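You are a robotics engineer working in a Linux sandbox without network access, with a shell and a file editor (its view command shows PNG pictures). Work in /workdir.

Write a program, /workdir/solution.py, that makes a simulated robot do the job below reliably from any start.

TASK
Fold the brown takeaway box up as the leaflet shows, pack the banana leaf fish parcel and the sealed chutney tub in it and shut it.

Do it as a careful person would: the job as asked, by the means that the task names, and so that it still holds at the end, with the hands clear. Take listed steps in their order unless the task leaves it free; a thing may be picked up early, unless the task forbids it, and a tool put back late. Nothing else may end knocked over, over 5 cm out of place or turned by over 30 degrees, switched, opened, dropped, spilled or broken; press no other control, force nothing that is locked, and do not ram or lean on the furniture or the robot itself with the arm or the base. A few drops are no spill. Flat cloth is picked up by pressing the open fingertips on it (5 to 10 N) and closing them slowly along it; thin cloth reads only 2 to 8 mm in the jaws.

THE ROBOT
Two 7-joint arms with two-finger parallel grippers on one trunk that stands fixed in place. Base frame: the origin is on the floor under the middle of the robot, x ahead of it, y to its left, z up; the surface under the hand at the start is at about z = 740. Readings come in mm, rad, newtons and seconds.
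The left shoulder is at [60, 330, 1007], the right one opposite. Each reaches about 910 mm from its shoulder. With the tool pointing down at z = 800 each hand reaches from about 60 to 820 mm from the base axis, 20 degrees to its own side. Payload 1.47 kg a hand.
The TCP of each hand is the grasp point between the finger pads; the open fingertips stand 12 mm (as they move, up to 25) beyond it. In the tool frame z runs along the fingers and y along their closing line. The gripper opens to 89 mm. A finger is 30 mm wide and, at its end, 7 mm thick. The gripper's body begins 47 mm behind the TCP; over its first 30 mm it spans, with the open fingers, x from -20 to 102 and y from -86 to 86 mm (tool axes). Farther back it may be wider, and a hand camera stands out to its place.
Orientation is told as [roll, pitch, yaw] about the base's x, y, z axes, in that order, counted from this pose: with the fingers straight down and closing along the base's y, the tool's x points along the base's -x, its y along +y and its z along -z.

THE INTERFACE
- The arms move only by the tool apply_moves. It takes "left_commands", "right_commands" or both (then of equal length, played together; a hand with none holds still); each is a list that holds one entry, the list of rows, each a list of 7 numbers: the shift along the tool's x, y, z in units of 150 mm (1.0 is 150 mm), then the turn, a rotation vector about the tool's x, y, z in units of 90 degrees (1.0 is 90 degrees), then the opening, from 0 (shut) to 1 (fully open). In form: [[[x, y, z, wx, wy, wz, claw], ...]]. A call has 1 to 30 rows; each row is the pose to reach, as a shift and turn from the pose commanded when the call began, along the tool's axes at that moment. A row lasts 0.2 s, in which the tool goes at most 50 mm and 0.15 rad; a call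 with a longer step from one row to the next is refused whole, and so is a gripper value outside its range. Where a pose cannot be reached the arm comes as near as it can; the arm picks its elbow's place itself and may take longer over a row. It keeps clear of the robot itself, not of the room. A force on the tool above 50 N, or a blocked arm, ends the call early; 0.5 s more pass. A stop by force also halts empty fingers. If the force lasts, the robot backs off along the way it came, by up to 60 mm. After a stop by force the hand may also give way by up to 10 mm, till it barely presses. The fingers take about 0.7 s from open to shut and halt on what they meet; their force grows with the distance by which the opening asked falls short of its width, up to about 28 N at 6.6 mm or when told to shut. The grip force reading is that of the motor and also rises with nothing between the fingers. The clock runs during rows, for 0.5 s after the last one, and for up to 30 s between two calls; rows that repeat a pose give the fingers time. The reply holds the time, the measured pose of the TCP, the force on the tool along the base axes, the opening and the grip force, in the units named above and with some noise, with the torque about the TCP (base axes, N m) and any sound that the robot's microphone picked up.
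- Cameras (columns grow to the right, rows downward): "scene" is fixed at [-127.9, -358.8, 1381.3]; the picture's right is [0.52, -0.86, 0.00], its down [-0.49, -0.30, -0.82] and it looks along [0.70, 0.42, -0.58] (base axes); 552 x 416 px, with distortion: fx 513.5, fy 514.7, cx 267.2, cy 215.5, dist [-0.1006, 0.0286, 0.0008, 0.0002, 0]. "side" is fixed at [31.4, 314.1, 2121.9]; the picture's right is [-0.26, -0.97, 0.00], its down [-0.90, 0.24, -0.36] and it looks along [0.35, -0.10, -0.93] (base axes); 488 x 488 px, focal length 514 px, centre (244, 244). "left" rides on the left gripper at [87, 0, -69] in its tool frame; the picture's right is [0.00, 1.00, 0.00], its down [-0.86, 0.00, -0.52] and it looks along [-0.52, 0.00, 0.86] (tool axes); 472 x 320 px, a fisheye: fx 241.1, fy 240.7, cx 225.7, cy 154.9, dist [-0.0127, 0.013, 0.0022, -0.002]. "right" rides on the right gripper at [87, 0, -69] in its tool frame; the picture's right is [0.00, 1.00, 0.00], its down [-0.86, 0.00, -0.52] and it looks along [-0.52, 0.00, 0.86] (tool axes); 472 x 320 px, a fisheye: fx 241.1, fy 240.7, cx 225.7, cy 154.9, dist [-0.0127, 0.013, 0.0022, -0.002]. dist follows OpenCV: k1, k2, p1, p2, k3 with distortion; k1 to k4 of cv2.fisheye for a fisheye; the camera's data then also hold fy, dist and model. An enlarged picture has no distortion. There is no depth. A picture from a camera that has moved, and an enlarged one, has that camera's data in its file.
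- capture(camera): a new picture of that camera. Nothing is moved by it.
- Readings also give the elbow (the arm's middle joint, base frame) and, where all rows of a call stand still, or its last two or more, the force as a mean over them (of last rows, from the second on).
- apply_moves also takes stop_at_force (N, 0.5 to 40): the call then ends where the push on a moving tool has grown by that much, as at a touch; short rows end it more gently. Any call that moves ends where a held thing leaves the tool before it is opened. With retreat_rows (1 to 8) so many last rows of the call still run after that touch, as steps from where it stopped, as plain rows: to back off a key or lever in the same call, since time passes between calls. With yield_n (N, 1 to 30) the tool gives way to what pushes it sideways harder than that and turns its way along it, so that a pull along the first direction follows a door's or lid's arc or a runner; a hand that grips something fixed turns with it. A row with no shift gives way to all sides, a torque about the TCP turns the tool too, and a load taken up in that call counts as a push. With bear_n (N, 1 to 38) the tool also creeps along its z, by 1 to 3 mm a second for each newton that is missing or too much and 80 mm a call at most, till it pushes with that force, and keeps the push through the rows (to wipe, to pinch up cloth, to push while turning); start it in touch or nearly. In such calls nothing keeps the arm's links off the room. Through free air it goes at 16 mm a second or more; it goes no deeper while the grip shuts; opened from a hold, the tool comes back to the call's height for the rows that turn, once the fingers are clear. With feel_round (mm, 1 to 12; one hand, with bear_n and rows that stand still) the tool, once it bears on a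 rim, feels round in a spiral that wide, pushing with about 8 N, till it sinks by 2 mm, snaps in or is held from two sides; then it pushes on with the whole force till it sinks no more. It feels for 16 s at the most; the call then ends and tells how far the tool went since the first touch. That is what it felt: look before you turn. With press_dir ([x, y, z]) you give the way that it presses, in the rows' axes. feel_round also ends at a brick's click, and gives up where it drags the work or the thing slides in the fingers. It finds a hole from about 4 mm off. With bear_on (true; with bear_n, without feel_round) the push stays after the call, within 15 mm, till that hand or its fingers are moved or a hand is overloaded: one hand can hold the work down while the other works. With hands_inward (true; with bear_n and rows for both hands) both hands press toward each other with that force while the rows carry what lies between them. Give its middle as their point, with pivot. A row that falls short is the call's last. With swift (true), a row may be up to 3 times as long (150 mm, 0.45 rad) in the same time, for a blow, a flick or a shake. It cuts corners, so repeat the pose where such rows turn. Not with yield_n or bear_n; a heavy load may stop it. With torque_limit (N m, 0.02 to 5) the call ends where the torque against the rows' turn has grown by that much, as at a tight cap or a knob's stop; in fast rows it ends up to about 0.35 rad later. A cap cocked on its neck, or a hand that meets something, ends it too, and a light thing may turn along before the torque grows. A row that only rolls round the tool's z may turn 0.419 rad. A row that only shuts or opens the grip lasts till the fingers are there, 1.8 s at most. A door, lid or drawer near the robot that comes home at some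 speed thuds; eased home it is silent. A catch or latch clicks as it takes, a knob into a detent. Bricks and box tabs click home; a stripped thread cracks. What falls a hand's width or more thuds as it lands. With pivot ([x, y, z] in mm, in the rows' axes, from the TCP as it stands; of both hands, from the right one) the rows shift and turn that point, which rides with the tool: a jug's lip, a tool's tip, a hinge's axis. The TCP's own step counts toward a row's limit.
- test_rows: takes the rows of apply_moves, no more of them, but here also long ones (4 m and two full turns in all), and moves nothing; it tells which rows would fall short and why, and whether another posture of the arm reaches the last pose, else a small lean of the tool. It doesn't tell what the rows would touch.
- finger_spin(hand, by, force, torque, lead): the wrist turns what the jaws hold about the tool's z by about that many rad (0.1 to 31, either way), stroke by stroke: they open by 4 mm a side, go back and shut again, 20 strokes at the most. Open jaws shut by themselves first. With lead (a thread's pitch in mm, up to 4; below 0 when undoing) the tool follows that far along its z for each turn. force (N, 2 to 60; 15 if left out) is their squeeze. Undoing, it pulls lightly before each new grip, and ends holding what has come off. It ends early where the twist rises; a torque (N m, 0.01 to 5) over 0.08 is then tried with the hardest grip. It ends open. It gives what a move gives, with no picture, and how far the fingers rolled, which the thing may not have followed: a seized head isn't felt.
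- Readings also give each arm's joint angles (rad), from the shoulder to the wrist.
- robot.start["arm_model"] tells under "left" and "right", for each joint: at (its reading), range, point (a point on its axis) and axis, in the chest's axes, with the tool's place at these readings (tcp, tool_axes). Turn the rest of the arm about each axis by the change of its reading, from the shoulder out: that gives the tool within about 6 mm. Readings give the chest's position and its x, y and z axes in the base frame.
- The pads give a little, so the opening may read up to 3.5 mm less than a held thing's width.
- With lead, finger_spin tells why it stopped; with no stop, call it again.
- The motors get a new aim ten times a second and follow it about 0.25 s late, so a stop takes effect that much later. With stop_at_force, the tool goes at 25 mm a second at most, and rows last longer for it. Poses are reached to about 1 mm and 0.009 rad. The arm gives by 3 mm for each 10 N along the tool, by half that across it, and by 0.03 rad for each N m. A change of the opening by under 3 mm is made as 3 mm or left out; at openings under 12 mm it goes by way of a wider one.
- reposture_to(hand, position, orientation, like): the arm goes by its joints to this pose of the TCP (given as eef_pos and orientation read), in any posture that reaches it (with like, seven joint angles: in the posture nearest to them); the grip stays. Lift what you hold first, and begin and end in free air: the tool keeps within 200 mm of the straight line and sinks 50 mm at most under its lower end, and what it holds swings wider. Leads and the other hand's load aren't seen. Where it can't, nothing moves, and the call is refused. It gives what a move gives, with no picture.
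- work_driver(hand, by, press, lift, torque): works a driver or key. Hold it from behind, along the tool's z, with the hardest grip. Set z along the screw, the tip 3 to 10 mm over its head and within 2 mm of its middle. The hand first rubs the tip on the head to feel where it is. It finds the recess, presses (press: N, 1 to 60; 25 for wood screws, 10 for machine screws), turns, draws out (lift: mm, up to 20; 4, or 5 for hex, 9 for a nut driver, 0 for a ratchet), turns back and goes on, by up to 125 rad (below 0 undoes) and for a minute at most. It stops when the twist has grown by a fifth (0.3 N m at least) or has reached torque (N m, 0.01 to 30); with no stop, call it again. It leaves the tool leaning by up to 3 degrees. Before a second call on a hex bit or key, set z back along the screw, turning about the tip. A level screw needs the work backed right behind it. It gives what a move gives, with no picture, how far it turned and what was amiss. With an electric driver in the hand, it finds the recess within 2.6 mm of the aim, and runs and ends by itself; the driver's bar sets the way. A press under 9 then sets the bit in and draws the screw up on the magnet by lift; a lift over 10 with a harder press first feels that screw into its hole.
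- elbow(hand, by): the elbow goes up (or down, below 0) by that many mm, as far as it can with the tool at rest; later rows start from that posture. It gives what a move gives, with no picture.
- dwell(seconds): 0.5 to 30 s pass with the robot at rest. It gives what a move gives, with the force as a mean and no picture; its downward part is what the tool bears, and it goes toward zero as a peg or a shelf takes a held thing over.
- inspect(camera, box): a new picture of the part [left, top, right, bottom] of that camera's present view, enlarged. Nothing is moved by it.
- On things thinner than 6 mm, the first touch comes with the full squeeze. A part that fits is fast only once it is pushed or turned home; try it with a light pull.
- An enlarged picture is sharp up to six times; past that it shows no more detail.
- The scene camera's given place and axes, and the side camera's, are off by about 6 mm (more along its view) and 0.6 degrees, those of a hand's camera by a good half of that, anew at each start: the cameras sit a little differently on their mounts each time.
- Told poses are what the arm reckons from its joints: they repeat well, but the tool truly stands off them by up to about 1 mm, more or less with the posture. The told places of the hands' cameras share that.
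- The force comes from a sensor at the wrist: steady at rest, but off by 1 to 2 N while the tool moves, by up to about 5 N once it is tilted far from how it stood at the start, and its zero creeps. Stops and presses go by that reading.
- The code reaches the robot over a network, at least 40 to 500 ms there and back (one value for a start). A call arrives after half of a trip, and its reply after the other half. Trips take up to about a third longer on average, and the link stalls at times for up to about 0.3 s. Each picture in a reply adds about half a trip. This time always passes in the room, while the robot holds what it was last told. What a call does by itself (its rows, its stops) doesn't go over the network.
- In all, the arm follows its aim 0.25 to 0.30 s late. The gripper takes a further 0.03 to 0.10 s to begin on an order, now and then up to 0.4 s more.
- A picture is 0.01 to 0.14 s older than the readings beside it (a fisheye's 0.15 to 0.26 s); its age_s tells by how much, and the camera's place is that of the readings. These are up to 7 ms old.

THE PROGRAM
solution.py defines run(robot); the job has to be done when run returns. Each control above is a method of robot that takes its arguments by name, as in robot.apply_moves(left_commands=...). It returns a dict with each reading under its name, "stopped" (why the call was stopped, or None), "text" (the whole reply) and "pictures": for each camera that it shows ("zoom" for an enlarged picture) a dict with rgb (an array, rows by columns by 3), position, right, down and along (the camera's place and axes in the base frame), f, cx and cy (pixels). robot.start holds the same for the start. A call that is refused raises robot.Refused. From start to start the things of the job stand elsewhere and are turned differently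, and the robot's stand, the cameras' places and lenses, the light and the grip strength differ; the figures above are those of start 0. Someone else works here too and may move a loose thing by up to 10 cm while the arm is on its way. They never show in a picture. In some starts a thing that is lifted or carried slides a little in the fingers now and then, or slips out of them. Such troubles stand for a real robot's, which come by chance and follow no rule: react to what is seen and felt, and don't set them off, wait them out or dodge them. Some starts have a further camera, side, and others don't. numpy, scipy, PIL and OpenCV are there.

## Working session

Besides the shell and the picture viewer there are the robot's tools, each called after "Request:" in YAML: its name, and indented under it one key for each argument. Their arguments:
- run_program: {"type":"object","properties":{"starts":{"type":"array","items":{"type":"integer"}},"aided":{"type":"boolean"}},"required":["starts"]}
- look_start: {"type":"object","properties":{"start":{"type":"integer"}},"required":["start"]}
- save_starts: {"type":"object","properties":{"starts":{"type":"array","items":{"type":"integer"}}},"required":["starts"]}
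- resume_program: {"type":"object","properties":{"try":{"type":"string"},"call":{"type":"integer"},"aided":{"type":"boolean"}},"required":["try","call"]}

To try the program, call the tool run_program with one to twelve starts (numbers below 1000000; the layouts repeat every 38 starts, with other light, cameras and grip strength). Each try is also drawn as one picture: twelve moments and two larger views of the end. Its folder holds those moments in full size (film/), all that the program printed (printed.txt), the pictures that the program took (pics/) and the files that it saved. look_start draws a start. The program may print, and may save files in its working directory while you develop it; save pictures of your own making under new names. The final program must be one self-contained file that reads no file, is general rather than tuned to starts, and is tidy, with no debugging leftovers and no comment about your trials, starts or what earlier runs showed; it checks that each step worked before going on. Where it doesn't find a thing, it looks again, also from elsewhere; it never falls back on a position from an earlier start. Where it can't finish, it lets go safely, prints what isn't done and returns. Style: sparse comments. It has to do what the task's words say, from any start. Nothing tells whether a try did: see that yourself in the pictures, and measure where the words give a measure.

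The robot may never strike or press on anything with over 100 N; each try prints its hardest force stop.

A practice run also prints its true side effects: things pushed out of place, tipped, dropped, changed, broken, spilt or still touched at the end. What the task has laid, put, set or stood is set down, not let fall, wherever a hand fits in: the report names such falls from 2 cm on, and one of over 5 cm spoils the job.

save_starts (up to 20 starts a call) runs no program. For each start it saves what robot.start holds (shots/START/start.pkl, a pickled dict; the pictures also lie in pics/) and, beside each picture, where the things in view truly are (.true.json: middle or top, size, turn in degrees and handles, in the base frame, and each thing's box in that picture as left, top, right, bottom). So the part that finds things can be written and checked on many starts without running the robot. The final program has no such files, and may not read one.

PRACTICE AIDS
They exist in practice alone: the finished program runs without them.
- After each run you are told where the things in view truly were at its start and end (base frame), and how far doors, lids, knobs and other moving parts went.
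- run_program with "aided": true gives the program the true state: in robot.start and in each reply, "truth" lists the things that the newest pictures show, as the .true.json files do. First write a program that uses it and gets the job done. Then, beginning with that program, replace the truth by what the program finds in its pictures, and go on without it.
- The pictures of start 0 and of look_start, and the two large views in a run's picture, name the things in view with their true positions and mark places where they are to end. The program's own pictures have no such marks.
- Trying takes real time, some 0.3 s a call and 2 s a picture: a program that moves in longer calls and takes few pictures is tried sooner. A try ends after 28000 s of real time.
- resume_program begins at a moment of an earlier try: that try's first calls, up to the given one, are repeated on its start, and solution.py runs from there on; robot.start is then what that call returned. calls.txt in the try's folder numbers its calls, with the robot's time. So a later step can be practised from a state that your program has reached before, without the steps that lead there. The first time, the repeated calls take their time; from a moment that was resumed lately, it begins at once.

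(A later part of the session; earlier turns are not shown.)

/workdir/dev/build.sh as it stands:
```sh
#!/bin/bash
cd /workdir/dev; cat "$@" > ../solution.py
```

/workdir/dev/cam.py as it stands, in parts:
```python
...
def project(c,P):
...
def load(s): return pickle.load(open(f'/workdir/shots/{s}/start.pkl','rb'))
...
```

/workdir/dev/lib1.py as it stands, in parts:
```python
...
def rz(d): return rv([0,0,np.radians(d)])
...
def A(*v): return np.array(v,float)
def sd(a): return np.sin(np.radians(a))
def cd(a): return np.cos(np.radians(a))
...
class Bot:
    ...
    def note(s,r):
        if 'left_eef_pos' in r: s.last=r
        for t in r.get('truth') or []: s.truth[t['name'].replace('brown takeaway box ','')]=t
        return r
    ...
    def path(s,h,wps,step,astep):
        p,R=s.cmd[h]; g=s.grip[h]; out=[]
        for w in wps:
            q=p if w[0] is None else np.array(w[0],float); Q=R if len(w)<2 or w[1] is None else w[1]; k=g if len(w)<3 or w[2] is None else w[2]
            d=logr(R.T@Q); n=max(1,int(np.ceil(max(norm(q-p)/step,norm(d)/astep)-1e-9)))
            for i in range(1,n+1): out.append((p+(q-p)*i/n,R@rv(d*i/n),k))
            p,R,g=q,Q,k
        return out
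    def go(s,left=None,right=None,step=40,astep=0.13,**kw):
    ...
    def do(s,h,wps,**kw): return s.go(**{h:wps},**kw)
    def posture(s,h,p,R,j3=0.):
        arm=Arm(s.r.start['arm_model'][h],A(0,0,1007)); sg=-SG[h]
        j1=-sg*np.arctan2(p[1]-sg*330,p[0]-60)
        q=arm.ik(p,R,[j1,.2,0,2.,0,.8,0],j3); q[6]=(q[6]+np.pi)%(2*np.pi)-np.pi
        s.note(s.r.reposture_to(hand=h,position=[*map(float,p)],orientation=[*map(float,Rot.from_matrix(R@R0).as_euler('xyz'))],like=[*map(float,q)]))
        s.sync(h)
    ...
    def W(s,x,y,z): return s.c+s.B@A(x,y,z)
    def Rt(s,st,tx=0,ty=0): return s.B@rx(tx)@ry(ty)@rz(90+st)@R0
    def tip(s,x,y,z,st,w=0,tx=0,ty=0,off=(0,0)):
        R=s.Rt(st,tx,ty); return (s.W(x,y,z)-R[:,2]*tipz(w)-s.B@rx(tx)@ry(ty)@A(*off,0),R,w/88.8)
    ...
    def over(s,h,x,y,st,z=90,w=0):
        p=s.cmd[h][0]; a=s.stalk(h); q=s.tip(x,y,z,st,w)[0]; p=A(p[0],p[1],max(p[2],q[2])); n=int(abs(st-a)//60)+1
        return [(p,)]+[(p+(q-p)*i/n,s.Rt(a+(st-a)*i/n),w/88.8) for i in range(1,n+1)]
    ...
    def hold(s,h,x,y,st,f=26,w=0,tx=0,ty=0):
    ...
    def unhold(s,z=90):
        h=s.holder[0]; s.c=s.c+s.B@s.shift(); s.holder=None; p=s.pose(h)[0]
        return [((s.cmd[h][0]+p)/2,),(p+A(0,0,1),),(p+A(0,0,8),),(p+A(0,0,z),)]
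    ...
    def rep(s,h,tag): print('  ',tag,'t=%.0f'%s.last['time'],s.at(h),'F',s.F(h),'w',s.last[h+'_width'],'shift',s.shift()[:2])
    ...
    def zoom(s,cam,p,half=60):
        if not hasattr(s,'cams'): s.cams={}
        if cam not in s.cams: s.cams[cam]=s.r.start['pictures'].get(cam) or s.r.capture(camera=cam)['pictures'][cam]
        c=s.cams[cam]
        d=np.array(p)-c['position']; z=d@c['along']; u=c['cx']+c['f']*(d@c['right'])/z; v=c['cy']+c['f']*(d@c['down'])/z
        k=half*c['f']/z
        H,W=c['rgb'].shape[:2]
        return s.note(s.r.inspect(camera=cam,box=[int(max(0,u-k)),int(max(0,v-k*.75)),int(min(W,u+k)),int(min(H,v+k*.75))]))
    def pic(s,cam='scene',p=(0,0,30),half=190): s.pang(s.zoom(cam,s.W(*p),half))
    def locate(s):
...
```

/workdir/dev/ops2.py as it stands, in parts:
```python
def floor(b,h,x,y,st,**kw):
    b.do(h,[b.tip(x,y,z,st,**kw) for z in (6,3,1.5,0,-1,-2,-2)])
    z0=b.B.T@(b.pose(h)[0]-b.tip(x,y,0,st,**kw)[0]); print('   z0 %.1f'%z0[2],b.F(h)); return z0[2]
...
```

Request:
resume_program:
  try: "037_start28"
  call: 160
  aided: true

```text
start 28: the program ran to its end; ended at 321 s after 8 calls; force stops 0; side effects: none; picture: runs/038_start28/film.png
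truly, at the start (base frame, mm): brown takeaway box middle [394.0, 131.0, 741.0], turned -92.0 degrees; banana leaf fish parcel middle [328.0, -192.0, 758.0], turned 137.0 degrees; brown takeaway box inside top [396.0, 131.0, 743.0], turned -92.0 degrees; sealed chutney tub middle [393.0, -122.0, 760.0], turned 137.0 degrees; small steel tray middle [352.0, -166.0, 746.0], turned 137.0 degrees; brown takeaway box back wall middle [506.0, 127.0, 741.0], turned to -0.0 degrees (shut 90.0, open 0.0); brown takeaway box right back ear middle [501.0, 4.0, 741.0], turned to 0.0 degrees (shut 90.0, open 0.0); brown takeaway box right side middle [390.0, 7.0, 741.0], turned to 0.0 degrees (shut 90.0, open 0.0); brown takeaway box left side middle [398.0, 255.0, 741.0], turned to 0.0 degrees (shut 90.0, open 0.0); brown takeaway box left back ear middle [509.0, 251.0, 741.0], turned to 0.0 degrees (shut 90.0, open 0.0); brown takeaway box front wall middle [282.0, 135.0, 741.0], turned to -0.0 degrees (shut 90.0, open 0.0); brown takeaway box left front ear middle [286.0, 259.0, 741.0], turned to -0.0 degrees (shut 90.0, open 0.0); brown takeaway box lid middle [612.0, 124.0, 741.0], turned to 0.0 degrees (shut 90.0, open 0.0); brown takeaway box wall top middle [254.0, 136.0, 741.0], turned to -0.0 degrees (shut 90.0, open 0.0); brown takeaway box right front ear middle [277.0, 11.0, 741.0], turned to -0.0 degrees (shut 90.0, open 0.0); brown takeaway box right lid wing middle [612.0, 10.0, 741.0], turned to 0.0 degrees (shut 90.0, open 0.0)
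truly, at the end (base frame, mm): brown takeaway box middle [423.0, 131.0, 741.0], turned -89.0 degrees; banana leaf fish parcel middle [328.0, -192.0, 758.0], turned 137.0 degrees; brown takeaway box inside top [424.0, 131.0, 743.0], turned -89.0 degrees; sealed chutney tub middle [393.0, -122.0, 760.0], turned 137.0 degrees; small steel tray middle [352.0, -166.0, 746.0], turned 137.0 degrees; brown takeaway box left side middle [422.0, 230.0, 767.0], turned to 89.9 degrees (shut 90.0, open 0.0); brown takeaway box left back ear middle [508.0, 203.0, 767.0], turned to 83.8 degrees (shut 90.0, open 0.0); yellow napkin middle [611.0, -460.0, 746.0], its own corners [[536.0, -458.0, 741.0], [434.0, -554.0, 742.0], [621.0, -398.0, 742.0], [805.0, -393.0, 749.0]], 54% lying open; brown takeaway box wall top middle [339.0, 130.0, 792.0], turned to 88.6 degrees (shut 90.0, open 0.0); brown takeaway box right side middle [424.0, 32.0, 767.0], turned to 89.9 degrees (shut 90.0, open 0.0); brown takeaway box inner wall middle [343.0, 130.0, 767.0], turned to 90.6 degrees (shut 90.0, open 0.0); brown takeaway box front wall middle [336.0, 130.0, 767.0], turned to 89.4 degrees (shut 90.0, open 0.0); takeaway box leaflet middle [739.0, 507.0, 873.0], turned -83.0 degrees; brown takeaway box right back ear middle [510.0, 61.0, 767.0], turned to 84.1 degrees (shut 90.0, open 0.0); brown takeaway box left lid wing middle [643.0, 247.0, 742.0], turned to 0.0 degrees (shut 90.0, open 0.0)
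truly, parts that move: brown takeaway box back wall turns from 90 (shut) to 0 (open) degrees: -0 at the start, -0 to 0.2 on the way, -0 at the end; brown takeaway box right back ear turns from 90 (shut) to 0 (open) degrees: 0 at the start, 0 to 84.1 on the way, 84.1 at the end; brown takeaway box right side turns from 90 (shut) to 0 (open) degrees: 0 at the start, 0 to 89.9 on the way, 89.9 at the end; brown takeaway box left side turns from 90 (shut) to 0 (open) degrees: 0 at the start, 0 to 89.9 on the way, 89.9 at the end; brown takeaway box left back ear turns from 90 (shut) to 0 (open) degrees: 0 at the start, 0 to 83.9 on the way, 83.8 at the end; brown takeaway box front wall turns from 90 (shut) to 0 (open) degrees: -0 at the start, -0 to 90.5 on the way, 89.4 at the end; brown takeaway box left front ear turns from 90 (shut) to 0 (open) degrees: -0 at the start, -0 to -0 on the way, -0 at the end; brown takeaway box lid turns from 90 (shut) to 0 (open) degrees: 0 at the start, -0.2 to 0 on the way, -0 at the end
    427,129,741 y-90 t0 FW=89 IW=90 LBE=83 LS=89 RBE=84 RFE=89 RS=89 WT=88
  resync left [ 5.5 -2.2  1.7]
[427. 129. 740.] -89.42706130231653 {'name': 'brown takeaway box lid', 'centre': [641.0, 133.0, 741.0], 'moves': 'turns', 'axis': [0.01, -1.0, 0.0], 'pivot': [559.0, 132.0, 741.0], 'now': -0.0, 'shut_open': [90.0, 0.0]}
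```

```bash
cd /workdir; python3 - <<'E'
import sys,glob,json; sys.path.insert(0,'dev')
from cam import *
from PIL import Image
res=.25; Xs=np.arange(-150,150,res); Ys=np.arange(355,70,-res); X,Y=np.meshgrid(Xs,Ys)
a=np.radians(-89.2); P=np.stack([423+X*np.cos(a)-Y*np.sin(a),131+X*np.sin(a)+Y*np.cos(a),X*0+742.9],-1)
out=np.zeros(X.shape+(3,),np.uint8)
for f in sorted(glob.glob('runs/038_start28/pics/*zoom.png')):
    c=json.load(open(f[:-4]+'.json')); im=np.array(Image.open(f).convert('RGB'))
    if 'f' not in c: print(c)
    uv=project(c,P).astype(np.float32); m=(uv[...,0]>1)&(uv[...,1]>1)&(uv[...,0]<im.shape[1]-2)&(uv[...,1]<im.shape[0]-2)
    out[m]=cv2.remap(im,uv[...,0],uv[...,1],cv2.INTER_CUBIC)[m]
for v in range(-140,150,20):
    i=int((v+150)/res); cv2.line(out,(i,0),(i,12),(255,255,0)); cv2.putText(out,str(v),(i-14,26),0,.45,(255,255,0))
for v in range(80,350,20):
    i=int((355-v)/res); cv2.line(out,(0,i),(12,i),(255,255,0)); cv2.putText(out,str(v),(14,i+5),0,.45,(255,255,0))
Image.fromarray(out).save('pics/t.png')
E
```

```text
(no output)
```

View /workdir/pics/t.png

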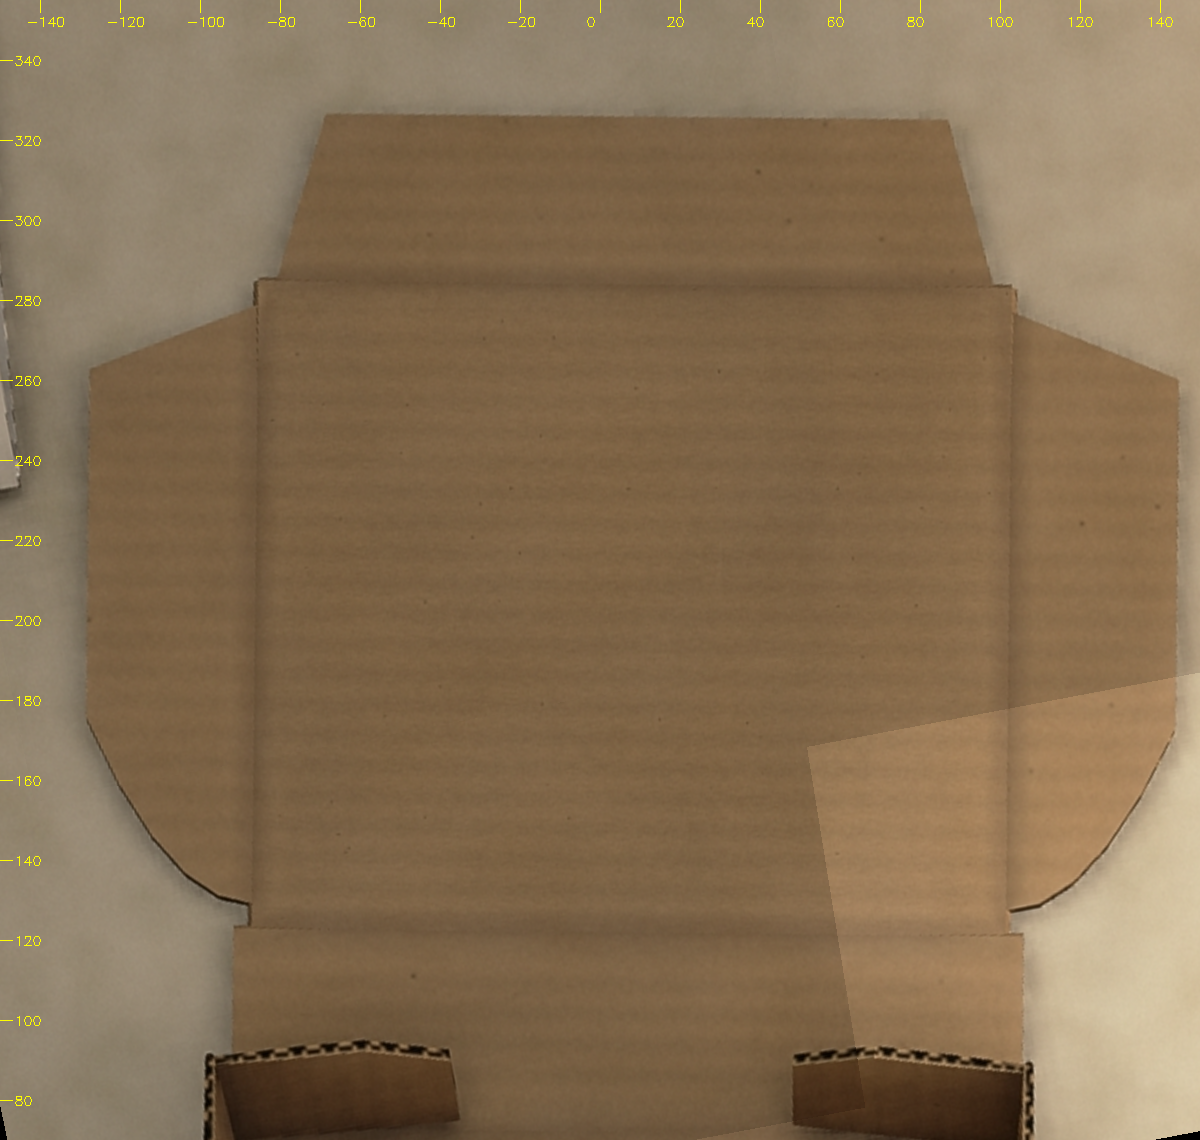

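```bash
cd /workdir
cat > dev/ops3.py <<'E'
def fold(b,h,hinge,d,L,st,end,wait=8,pre=9):
    hinge=A(*hinge); d=A(*d)
    z0=floor(b,h,*(hinge+d*(L+22)),st)
    def P(th):
        r=L-I(th,[0,20,60],[pre,pre,6])
        return b.tip(*(hinge+d*(r*cd(th)+1.45*sd(th)+16)),z0+1.45+(r+I(th,[0,20,60],[pre,pre-3,0]))*sd(th)-1.45*cd(th)-.6*(th==0),st)
    b.do(h,[P(0),P(0)],step=4); b.rep(h,0)
    b.do(h,[P(t) for t in np.linspace(5,end,24)]+[P(end)]); b.rep(h,end); b.note(b.r.dwell(seconds=wait)); b.pic(p=(*hinge,20),half=120)
    b.do(h,[P(125),P(100),b.tip(*(hinge+d*28),L+8,st),b.tip(*(hinge+d*28),90,st)])
def carry(b,h,c,yaw):
    st=OUT[h]
    b.do(h,b.over(h,0,-83,st,w=45)+[b.tip(0,-83,20,st,45)]); p=b.tip(0,-83,20,st,9)
    b.do(h,[(p[0],p[1],0)]*4); print('w',b.last[h+'_width'])
    b.c=A(*c,740); b.yaw=yaw; b.B=rz(yaw); p=b.tip(0,-83,20,st,9)
    b.do(h,[(p[0],p[1],0)],step=15,astep=.06)
    b.do(h,[b.tip(0,-83,20,st,40)]*3+[b.tip(0,-83,100,st,40)])
E
cat > dev/e17.py <<'E'
def run(robot):
    b=Bot(robot); b.locate()
    b.posture('right',b.W(0,-83,140),b.Rt(-270))
    carry(b,'right',(330,110),-90); b.locate()
    b.do('right',b.over('right',158,232,-270,120))
    b.posture('left',b.W(-55,232,140),b.Rt(270))
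    b.do('left',b.over('left',-55,232,270,40)); b.hold('left',-55,232,270)
    fold(b,'right',(94.4,232),(1,0),41.8,-270,155)
    b.go(left=b.unhold()); b.locate()
    b.go(left=b.over('left',-158,232,270),right=b.over('right',55,232,-270))
    b.hold('right',55,232,-270)
    fold(b,'left',(-94.4,232),(-1,0),41.8,270,155)
    b.go(right=b.unhold()); b.locate()
    b.do('left',b.over('left',-15,362,180))
    b.do('right',b.over('right',25,175,-270))
    b.hold('right',25,175,-270)
    fold(b,'left',(-15,299.3),(0,1),41.2,180,155,pre=10)
    b.go(right=b.unhold()); b.locate(); b.pic(p=(0,200,20))
E
cd dev; ./build.sh lib1.py ops2.py ops3.py e17.py
```

```text
(no output)
```

Request:
resume_program:
  try: "038_start28"
  call: 163
  aided: true

```text
start 28: the program ran to its end; ended at 427 s after 48 calls; force stops 0; side effects: none; picture: runs/039_start28/film.png
truly, at the start (base frame, mm): brown takeaway box middle [394.0, 131.0, 741.0], turned -92.0 degrees; banana leaf fish parcel middle [328.0, -192.0, 758.0], turned 137.0 degrees; brown takeaway box inside top [396.0, 131.0, 743.0], turned -92.0 degrees; sealed chutney tub middle [393.0, -122.0, 760.0], turned 137.0 degrees; small steel tray middle [352.0, -166.0, 746.0], turned 137.0 degrees; brown takeaway box back wall middle [506.0, 127.0, 741.0], turned to -0.0 degrees (shut 90.0, open 0.0); brown takeaway box right back ear middle [501.0, 4.0, 741.0], turned to 0.0 degrees (shut 90.0, open 0.0); brown takeaway box right side middle [390.0, 7.0, 741.0], turned to 0.0 degrees (shut 90.0, open 0.0); brown takeaway box left side middle [398.0, 255.0, 741.0], turned to 0.0 degrees (shut 90.0, open 0.0); brown takeaway box left back ear middle [509.0, 251.0, 741.0], turned to 0.0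 degrees (shut 90.0, open 0.0); brown takeaway box front wall middle [282.0, 135.0, 741.0], turned to -0.0 degrees (shut 90.0, open 0.0); brown takeaway box left front ear middle [286.0, 259.0, 741.0], turned to -0.0 degrees (shut 90.0, open 0.0); brown takeaway box lid middle [612.0, 124.0, 741.0], turned to 0.0 degrees (shut 90.0, open 0.0); brown takeaway box wall top middle [254.0, 136.0, 741.0], turned to -0.0 degrees (shut 90.0, open 0.0); brown takeaway box right front ear middle [277.0, 11.0, 741.0], turned to -0.0 degrees (shut 90.0, open 0.0); brown takeaway box right lid wing middle [612.0, 10.0, 741.0], turned to 0.0 degrees (shut 90.0, open 0.0)
truly, at the end (base frame, mm): brown takeaway box middle [325.0, 103.0, 742.0], turned -89.0 degrees; banana leaf fish parcel middle [328.0, -192.0, 758.0], turned 137.0 degrees; brown takeaway box inside top [327.0, 103.0, 743.0], turned -89.0 degrees; sealed chutney tub middle [393.0, -122.0, 760.0], turned 137.0 degrees; brown takeaway box lid flap middle [625.0, 110.0, 762.0], turned to 91.1 degrees (shut 90.0, open 0.0); brown takeaway box lid middle [544.0, 108.0, 741.0], turned to 0.0 degrees (shut 90.0, open 0.0); brown takeaway box back wall middle [437.0, 105.0, 742.0], turned to -0.0 degrees (shut 90.0, open 0.0); brown takeaway box right back ear middle [413.0, 34.0, 767.0], turned to 84.0 degrees (shut 90.0, open 0.0); brown takeaway box right lid wing middle [550.0, -6.0, 742.0], turned to 0.3 degrees (shut 90.0, open 0.0); brown takeaway box left back ear middle [410.0, 176.0, 767.0], turned to 83.7 degrees (shut 90.0, open 0.0); brown takeaway box left lid wing middle [545.0, 203.0, 761.0], turned to 88.6 degrees (shut 90.0, open 0.0); brown takeaway box right side middle [328.0, 4.0, 767.0], turned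 to 89.9 degrees (shut 90.0, open 0.0); brown takeaway box left side middle [323.0, 202.0, 767.0], turned to 89.8 degrees (shut 90.0, open 0.0); brown takeaway box wall top middle [242.0, 101.0, 792.0], turned to 87.8 degrees (shut 90.0, open 0.0); brown takeaway box inner wall middle [246.0, 101.0, 767.0], turned to 91.4 degrees (shut 90.0, open 0.0); brown takeaway box right front ear middle [244.0, 31.0, 767.0], turned to 89.6 degrees (shut 90.0, open 0.0)
truly, parts that move: brown takeaway box back wall turns from 90 (shut) to 0 (open) degrees: -0 at the start, -0.1 to 0.2 on the way, -0 at the end; brown takeaway box right back ear turns from 90 (shut) to 0 (open) degrees: 0 at the start, 0 to 84.1 on the way, 84 at the end; brown takeaway box right side turns from 90 (shut) to 0 (open) degrees: 0 at the start, 0 to 89.9 on the way, 89.9 at the end; brown takeaway box left side turns from 90 (shut) to 0 (open) degrees: 0 at the start, 0 to 89.9 on the way, 89.8 at the end; brown takeaway box left back ear turns from 90 (shut) to 0 (open) degrees: 0 at the start, 0 to 83.8 on the way, 83.7 at the end; brown takeaway box front wall turns from 90 (shut) to 0 (open) degrees: -0 at the start, -0 to 89.5 on the way, 89.4 at the end; brown takeaway box left front ear turns from 90 (shut) to 0 (open) degrees: -0 at the start, -0 to -0 on the way, -0 at the end; brown takeaway box lid turns from 90 (shut) to 0 (open) degrees: 0 at the start, -0.2 to 0.1 on the way, 0 at the end
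    423,131,741 y-89 t0 FW=89 IW=90 LBE=83 LS=89 RBE=84 RS=89 WT=88
w 9.4
    330,109,742 y-90 t0 FW=89 IW=91 LBE=83 LS=89 RBE=84 RS=89 WT=87
hold left [-0.6  0.2] [-0.2 -0.9 27.4]
   z0 -0.4 [-0.1  0.8  1.5]
   0 t=344 [152.2 231.7  -0.2] F [11.2 -3.7  4.5] w 0.0 shift [-0.1  0. ]
   155 t=350 [ 79.2 231.9  19.1] F [-0.2  0.2 -0.2] w 0.0 shift [-0.2  0.1]
    330,109,742 y-90 t0 IW=91 LBE=83 LS=89 RBE=84 RS=89 WT=87
    330,109,742 y-90 t0 IW=91 LBE=83 LS=89 RBE=84 RS=89 WT=87
hold right [-1.4 -1.5] [-2.2  0.7 22.2]
   z0 0.5 [ 0.8 -2.1  4. ]
   0 t=376 [-152.7  232.4    0.6] F [-10.    0.2   1.3] w 0.0 shift [ 0.5 -0. ]
   155 t=381 [-80.7 233.   21.5] F [-0.5  0.   3.3] w 0.0 shift [1.4 0.1]
    330,107,742 y-90 t0 IW=91 LBE=83 LLW=149 LS=89 RBE=84 RS=89 WT=87
    329,106,742 y-90 t0 LBE=83 LLW=88 LS=89 RBE=84 RS=89 WT=87
hold right [-1.3 -0.8] [-1.1  0.2 23.7]
  resync left [-1.6 -1.2 -2.6]
   z0 0.6 [-0.2  0.2  1.9]
   0 t=408 [-19.4 356.3   2.9] F [-1.5 14.7 -0.4] w 0.0 shift [-0.2 -2.3]
   155 t=414 [-15.2 285.9  18.3] F [0.1 1.7 2.2] w 0.0 shift [-0.2 -2.5]
    326,103,742 y-89 t0 FW=89 IW=91 LBE=83 LF=153 LLW=88 LS=89 RBE=84 RS=89 WT=87
    325,103,742 y-89 t0 FW=89 IW=91 LBE=83 LF=91 LLW=88 LS=89 RBE=84 RS=89 WT=87
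    325,103,742 y-89 t0 FW=89 IW=91 LBE=83 LF=91 LLW=88 LS=89 RBE=84 RS=89 WT=87
```

```bash
cd /workdir
tail -1 runs/039_start28/calls.txt; cat > dev/e18.py <<'E'
def grasp(b,h,tx=0):
    st=OUT[h]
    b.do(h,b.over(h,0,-83,st,w=45)+[b.tip(0,-83,20,st,45)]); p=b.tip(0,-83,20,st,9)
    b.do(h,[(p[0],p[1],0)]*4); print('w',b.last[h+'_width'])
def run(robot):
    b=Bot(robot); b.locate()
    b.go(left=b.over('left',-100,232,270,120),right=b.over('right',158,232,-270,120))
    b.do('left',b.over('left',-55,232,270)); b.hold('left',-55,232,270)
    fold(b,'right',(94.4,232),(1,0),41.8,-270,157,pre=13)
    b.go(left=b.unhold()); b.locate()
    h='left'; X=-30; st=180
    b.do(h,b.over(h,X,330,st)); grasp(b,'right')
    z0=floor(b,h,X,325,st)
    def P(th,c,dz=0): return b.tip(X,86.6+(213.9-c)*cd(th)+1.45*sd(th)+16,z0+max(-.6,(213.9-c)*sd(th)-dz),st)
    b.do(h,[P(0,6)]*2,step=4); b.rep(h,0)
    for seg in ((.5,1,2,3,4.5,6,8,10),(13,16,19,22,26,30),(35,40,45,50,55,60),(65,70,75,80,85,90)):
        b.do(h,[P(t,I(t,[0,30,45],[6,6,3]),I(t,[30,45,70],[0,12,25])) for t in seg]); b.rep(h,seg[-1]); b.pic(p=(0,150,100),half=220)
    def Q(d,r=140): return b.tip(X,86.6-r*sd(d)+1.45*cd(d)+16*I(d,[70,90],[1,0]),51.45+r*cd(d)+1.45*sd(d),st)
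    b.do(h,[Q(d) for d in (0,4,8,12,16)]); b.rep(h,16); b.pic(p=(0,50,100),half=220)
E
cd dev; ./build.sh lib1.py ops2.py ops3.py e18.py
```

```text
211 426.9 s inspect
```

Request:
resume_program:
  try: "039_start28"
  call: 211
  aided: true

```text
start 28: the program ran to its end; ended at 484 s after 30 calls; force stops 0; side effects: fish box front is still touched; fish box inner is still touched; picture: runs/040_start28/film.png
truly, at the start (base frame, mm): brown takeaway box middle [394.0, 131.0, 741.0], turned -92.0 degrees; banana leaf fish parcel middle [328.0, -192.0, 758.0], turned 137.0 degrees; brown takeaway box inside top [396.0, 131.0, 743.0], turned -92.0 degrees; sealed chutney tub middle [393.0, -122.0, 760.0], turned 137.0 degrees; small steel tray middle [352.0, -166.0, 746.0], turned 137.0 degrees; brown takeaway box back wall middle [506.0, 127.0, 741.0], turned to -0.0 degrees (shut 90.0, open 0.0); brown takeaway box right back ear middle [501.0, 4.0, 741.0], turned to 0.0 degrees (shut 90.0, open 0.0); brown takeaway box right side middle [390.0, 7.0, 741.0], turned to 0.0 degrees (shut 90.0, open 0.0); brown takeaway box left side middle [398.0, 255.0, 741.0], turned to 0.0 degrees (shut 90.0, open 0.0); brown takeaway box left back ear middle [509.0, 251.0, 741.0], turned to 0.0 degrees (shut 90.0, open 0.0); brown takeaway box front wall middle [282.0, 135.0, 741.0], turned to -0.0 degrees (shut 90.0, open 0.0); brown takeaway box left front ear middle [286.0, 259.0, 741.0], turned to -0.0 degrees (shut 90.0, open 0.0); brown takeaway box lid middle [612.0, 124.0, 741.0], turned to 0.0 degrees (shut 90.0, open 0.0); brown takeaway box wall top middle [254.0, 136.0, 741.0], turned to -0.0 degrees (shut 90.0, open 0.0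); brown takeaway box right front ear middle [277.0, 11.0, 741.0], turned to -0.0 degrees (shut 90.0, open 0.0); brown takeaway box right lid wing middle [612.0, 10.0, 741.0], turned to 0.0 degrees (shut 90.0, open 0.0)
truly, at the end (base frame, mm): brown takeaway box middle [326.0, 105.0, 742.0], turned -88.0 degrees; banana leaf fish parcel middle [328.0, -192.0, 758.0], turned 137.0 degrees; brown takeaway box inside top [328.0, 105.0, 743.0], turned -88.0 degrees; sealed chutney tub middle [393.0, -122.0, 760.0], turned 137.0 degrees; brown takeaway box wall top middle [243.0, 102.0, 793.0], turned to 88.2 degrees (shut 90.0, open 0.0); brown takeaway box inner wall middle [246.0, 102.0, 768.0], turned to 92.4 degrees (shut 90.0, open 0.0); brown takeaway box front wall middle [240.0, 102.0, 768.0], turned to 89.5 degrees (shut 90.0, open 0.0); brown takeaway box right front ear middle [246.0, 32.0, 767.0], turned to 89.6 degrees (shut 90.0, open 0.0); brown takeaway box left side middle [323.0, 204.0, 767.0], turned to 89.8 degrees (shut 90.0, open 0.0); brown takeaway box right side middle [330.0, 6.0, 767.0], turned to 89.8 degrees (shut 90.0, open 0.0); brown takeaway box left back ear middle [410.0, 179.0, 767.0], turned to 83.6 degrees (shut 90.0, open 0.0); brown takeaway box right back ear middle [415.0, 37.0, 767.0], turned to 83.9 degrees (shut 90.0, open 0.0); brown takeaway box back wall middle [438.0, 109.0, 742.0], turned to 0.2 degrees (shut 90.0, open 0.0); brown takeaway box left lid wing middle [532.0, 207.0, 790.0], turned to 88.6 degrees (shut 90.0, open 0.0); brown takeaway box lid middle [539.0, 112.0, 771.0], turned to 21.0 degrees (shut 90.0, open 0.0); brown takeaway box right lid wing middle [539.0, 18.0, 790.0], turned to 90.3 degrees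 (shut 90.0, open 0.0)
truly, parts that move: brown takeaway box back wall turns from 90 (shut) to 0 (open) degrees: -0 at the start, -0.1 to 16.4 on the way, 0.2 at the end; brown takeaway box right back ear turns from 90 (shut) to 0 (open) degrees: 0 at the start, 0 to 84.1 on the way, 83.9 at the end; brown takeaway box right side turns from 90 (shut) to 0 (open) degrees: 0 at the start, 0 to 89.9 on the way, 89.8 at the end; brown takeaway box left side turns from 90 (shut) to 0 (open) degrees: 0 at the start, 0 to 89.9 on the way, 89.8 at the end; brown takeaway box left back ear turns from 90 (shut) to 0 (open) degrees: 0 at the start, 0 to 83.8 on the way, 83.6 at the end; brown takeaway box front wall turns from 90 (shut) to 0 (open) degrees: -0 at the start, -0 to 90 on the way, 89.5 at the end; brown takeaway box left front ear turns from 90 (shut) to 0 (open) degrees: -0 at the start, -0 to -0 on the way, -0 at the end; brown takeaway box lid turns from 90 (shut) to 0 (open) degrees: 0 at the start, -0.2 to 57.5 on the way, 21 at the end
    325,103,742 y-89 t0 FW=89 IW=91 LBE=83 LF=91 LLW=88 LS=89 RBE=84 RS=89 WT=87
hold left [-1.2  0.3] [-0.8 -1.5 24.8]
   z0 -0.3 [ 0.7 -0.6  1.8]
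   0 t=441 [152.  232.3  -0.1] F [15.2 -3.4  6. ] w 0.0 shift [-1.2  0.4]
   157 t=447 [ 79.3 232.1  19.2] F [0.9 1.1 3.4] w 0.0 shift [-1.7  0.5]
    326,104,742 y-88 t0 IW=91 LBE=83 LF=91 LLW=88 LS=89 RBE=83 RLW=151 RS=89 WT=87
    326,104,742 y-88 t0 IW=91 LBE=83 LF=91 LLW=88 LS=89 RBE=83 RLW=90 RS=89 WT=87
w 9.4
   z0 0.5 [-1.3 -1.1  4.3]
   0 t=473 [-31.7 312.4   1.3] F [-0.4  5.6 -0.6] w 0.0 shift [0. 0.]
   10 t=476 [-31.  309.4  37. ] F [-0.4  4.2 -0.9] w 0.0 shift [0. 0.]
    323,104,742 y-88 t0 BW=5 FW=90 IW=92 L=5 LBE=83 LF=91 LLW=88 LS=89 RBE=83 RLW=90 RS=89 WT=88
   30 t=478 [-30.5 284.1 104.5] F [-0.2  4.  -0.3] w 0.0 shift [0. 0.]
    324,104,742 y-88 t0 BW=16 FW=90 IW=92 L=16 LBE=83 LF=91 LLW=88 LS=89 RBE=83 RLW=90 RS=89 WT=88
   60 t=480 [-30.1 209.6 163.3] F [-0.7  2.1  0.6] w 0.0 shift [0. 0.]
    326,105,742 y-88 t0 BW=11 FW=89 IW=92 L=57 LBE=83 LF=91 LLW=88 LS=89 RBE=83 RLW=90 RS=89 WT=88
   90 t=482 [-30.5 103.5 185.7] F [-0.3  0.4 -0.7] w 0.0 shift [0. 0.]
    326,105,742 y-88 t0 FW=89 IW=92 L=21 LBE=83 LF=90 LLW=88 LS=89 RBE=83 RLW=90 RS=89 WT=88
   16 t=484 [-30.3  65.7 186.6] F [ 0.   0.8 -0.5] w 0.0 shift [0. 0.]
    326,105,742 y-88 t0 FW=89 IW=92 L=21 LBE=83 LF=90 LLW=88 LS=89 RBE=83 RLW=90 RS=89 WT=88
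```

```bash
cd /workdir; sed -n '229,236p' runs/040_start28/calls.txt; cat > dev/e18.py <<'E'
def run(robot):
    b=Bot(robot); b.locate()
    h='left'; X=-30; st=180; z0=.5
    def P(th,c,dz=0): return b.tip(X,86.6+(213.9-c)*cd(th)+1.45*sd(th)+16,z0+max(-.6,(213.9-c)*sd(th)-dz),st)
    b.do(h,[P(0,6)]*2,step=4); b.rep(h,0)
    for seg in ((.5,1,2,3,4.5,6,8,10,13,16,19,22,26,30),(33,36,39,42,45),(48,51,54,57,60),(64,68,72,76,80,85,90,95)):
        b.do(h,[P(t,I(t,[0,25,55,75],[6,5,5,1]),I(t,[55,90],[0,30])) for t in seg]); b.rep(h,seg[-1]); b.pic(p=(0,150,100),half=220)
    b.note(b.r.dwell(seconds=8))
    def Q(d,r=140): return b.tip(X,86.6-r*sd(d)+1.45*cd(d)+16*I(d,[70,90],[1,0]),51.45+r*cd(d)+1.45*sd(d),st)
    b.do(h,[Q(d) for d in (8,12,16,20)]); b.rep(h,20); b.pic(p=(0,50,100),half=220)
E
cd dev; ./build.sh lib1.py ops2.py ops3.py e18.py
```

```text
229 469.0 s apply_moves
230 471.5 s apply_moves
231 473.2 s apply_moves
232 475.5 s apply_moves
233 475.7 s inspect
234 477.7 s apply_moves
235 477.9 s inspect
236 479.8 s apply_moves
```

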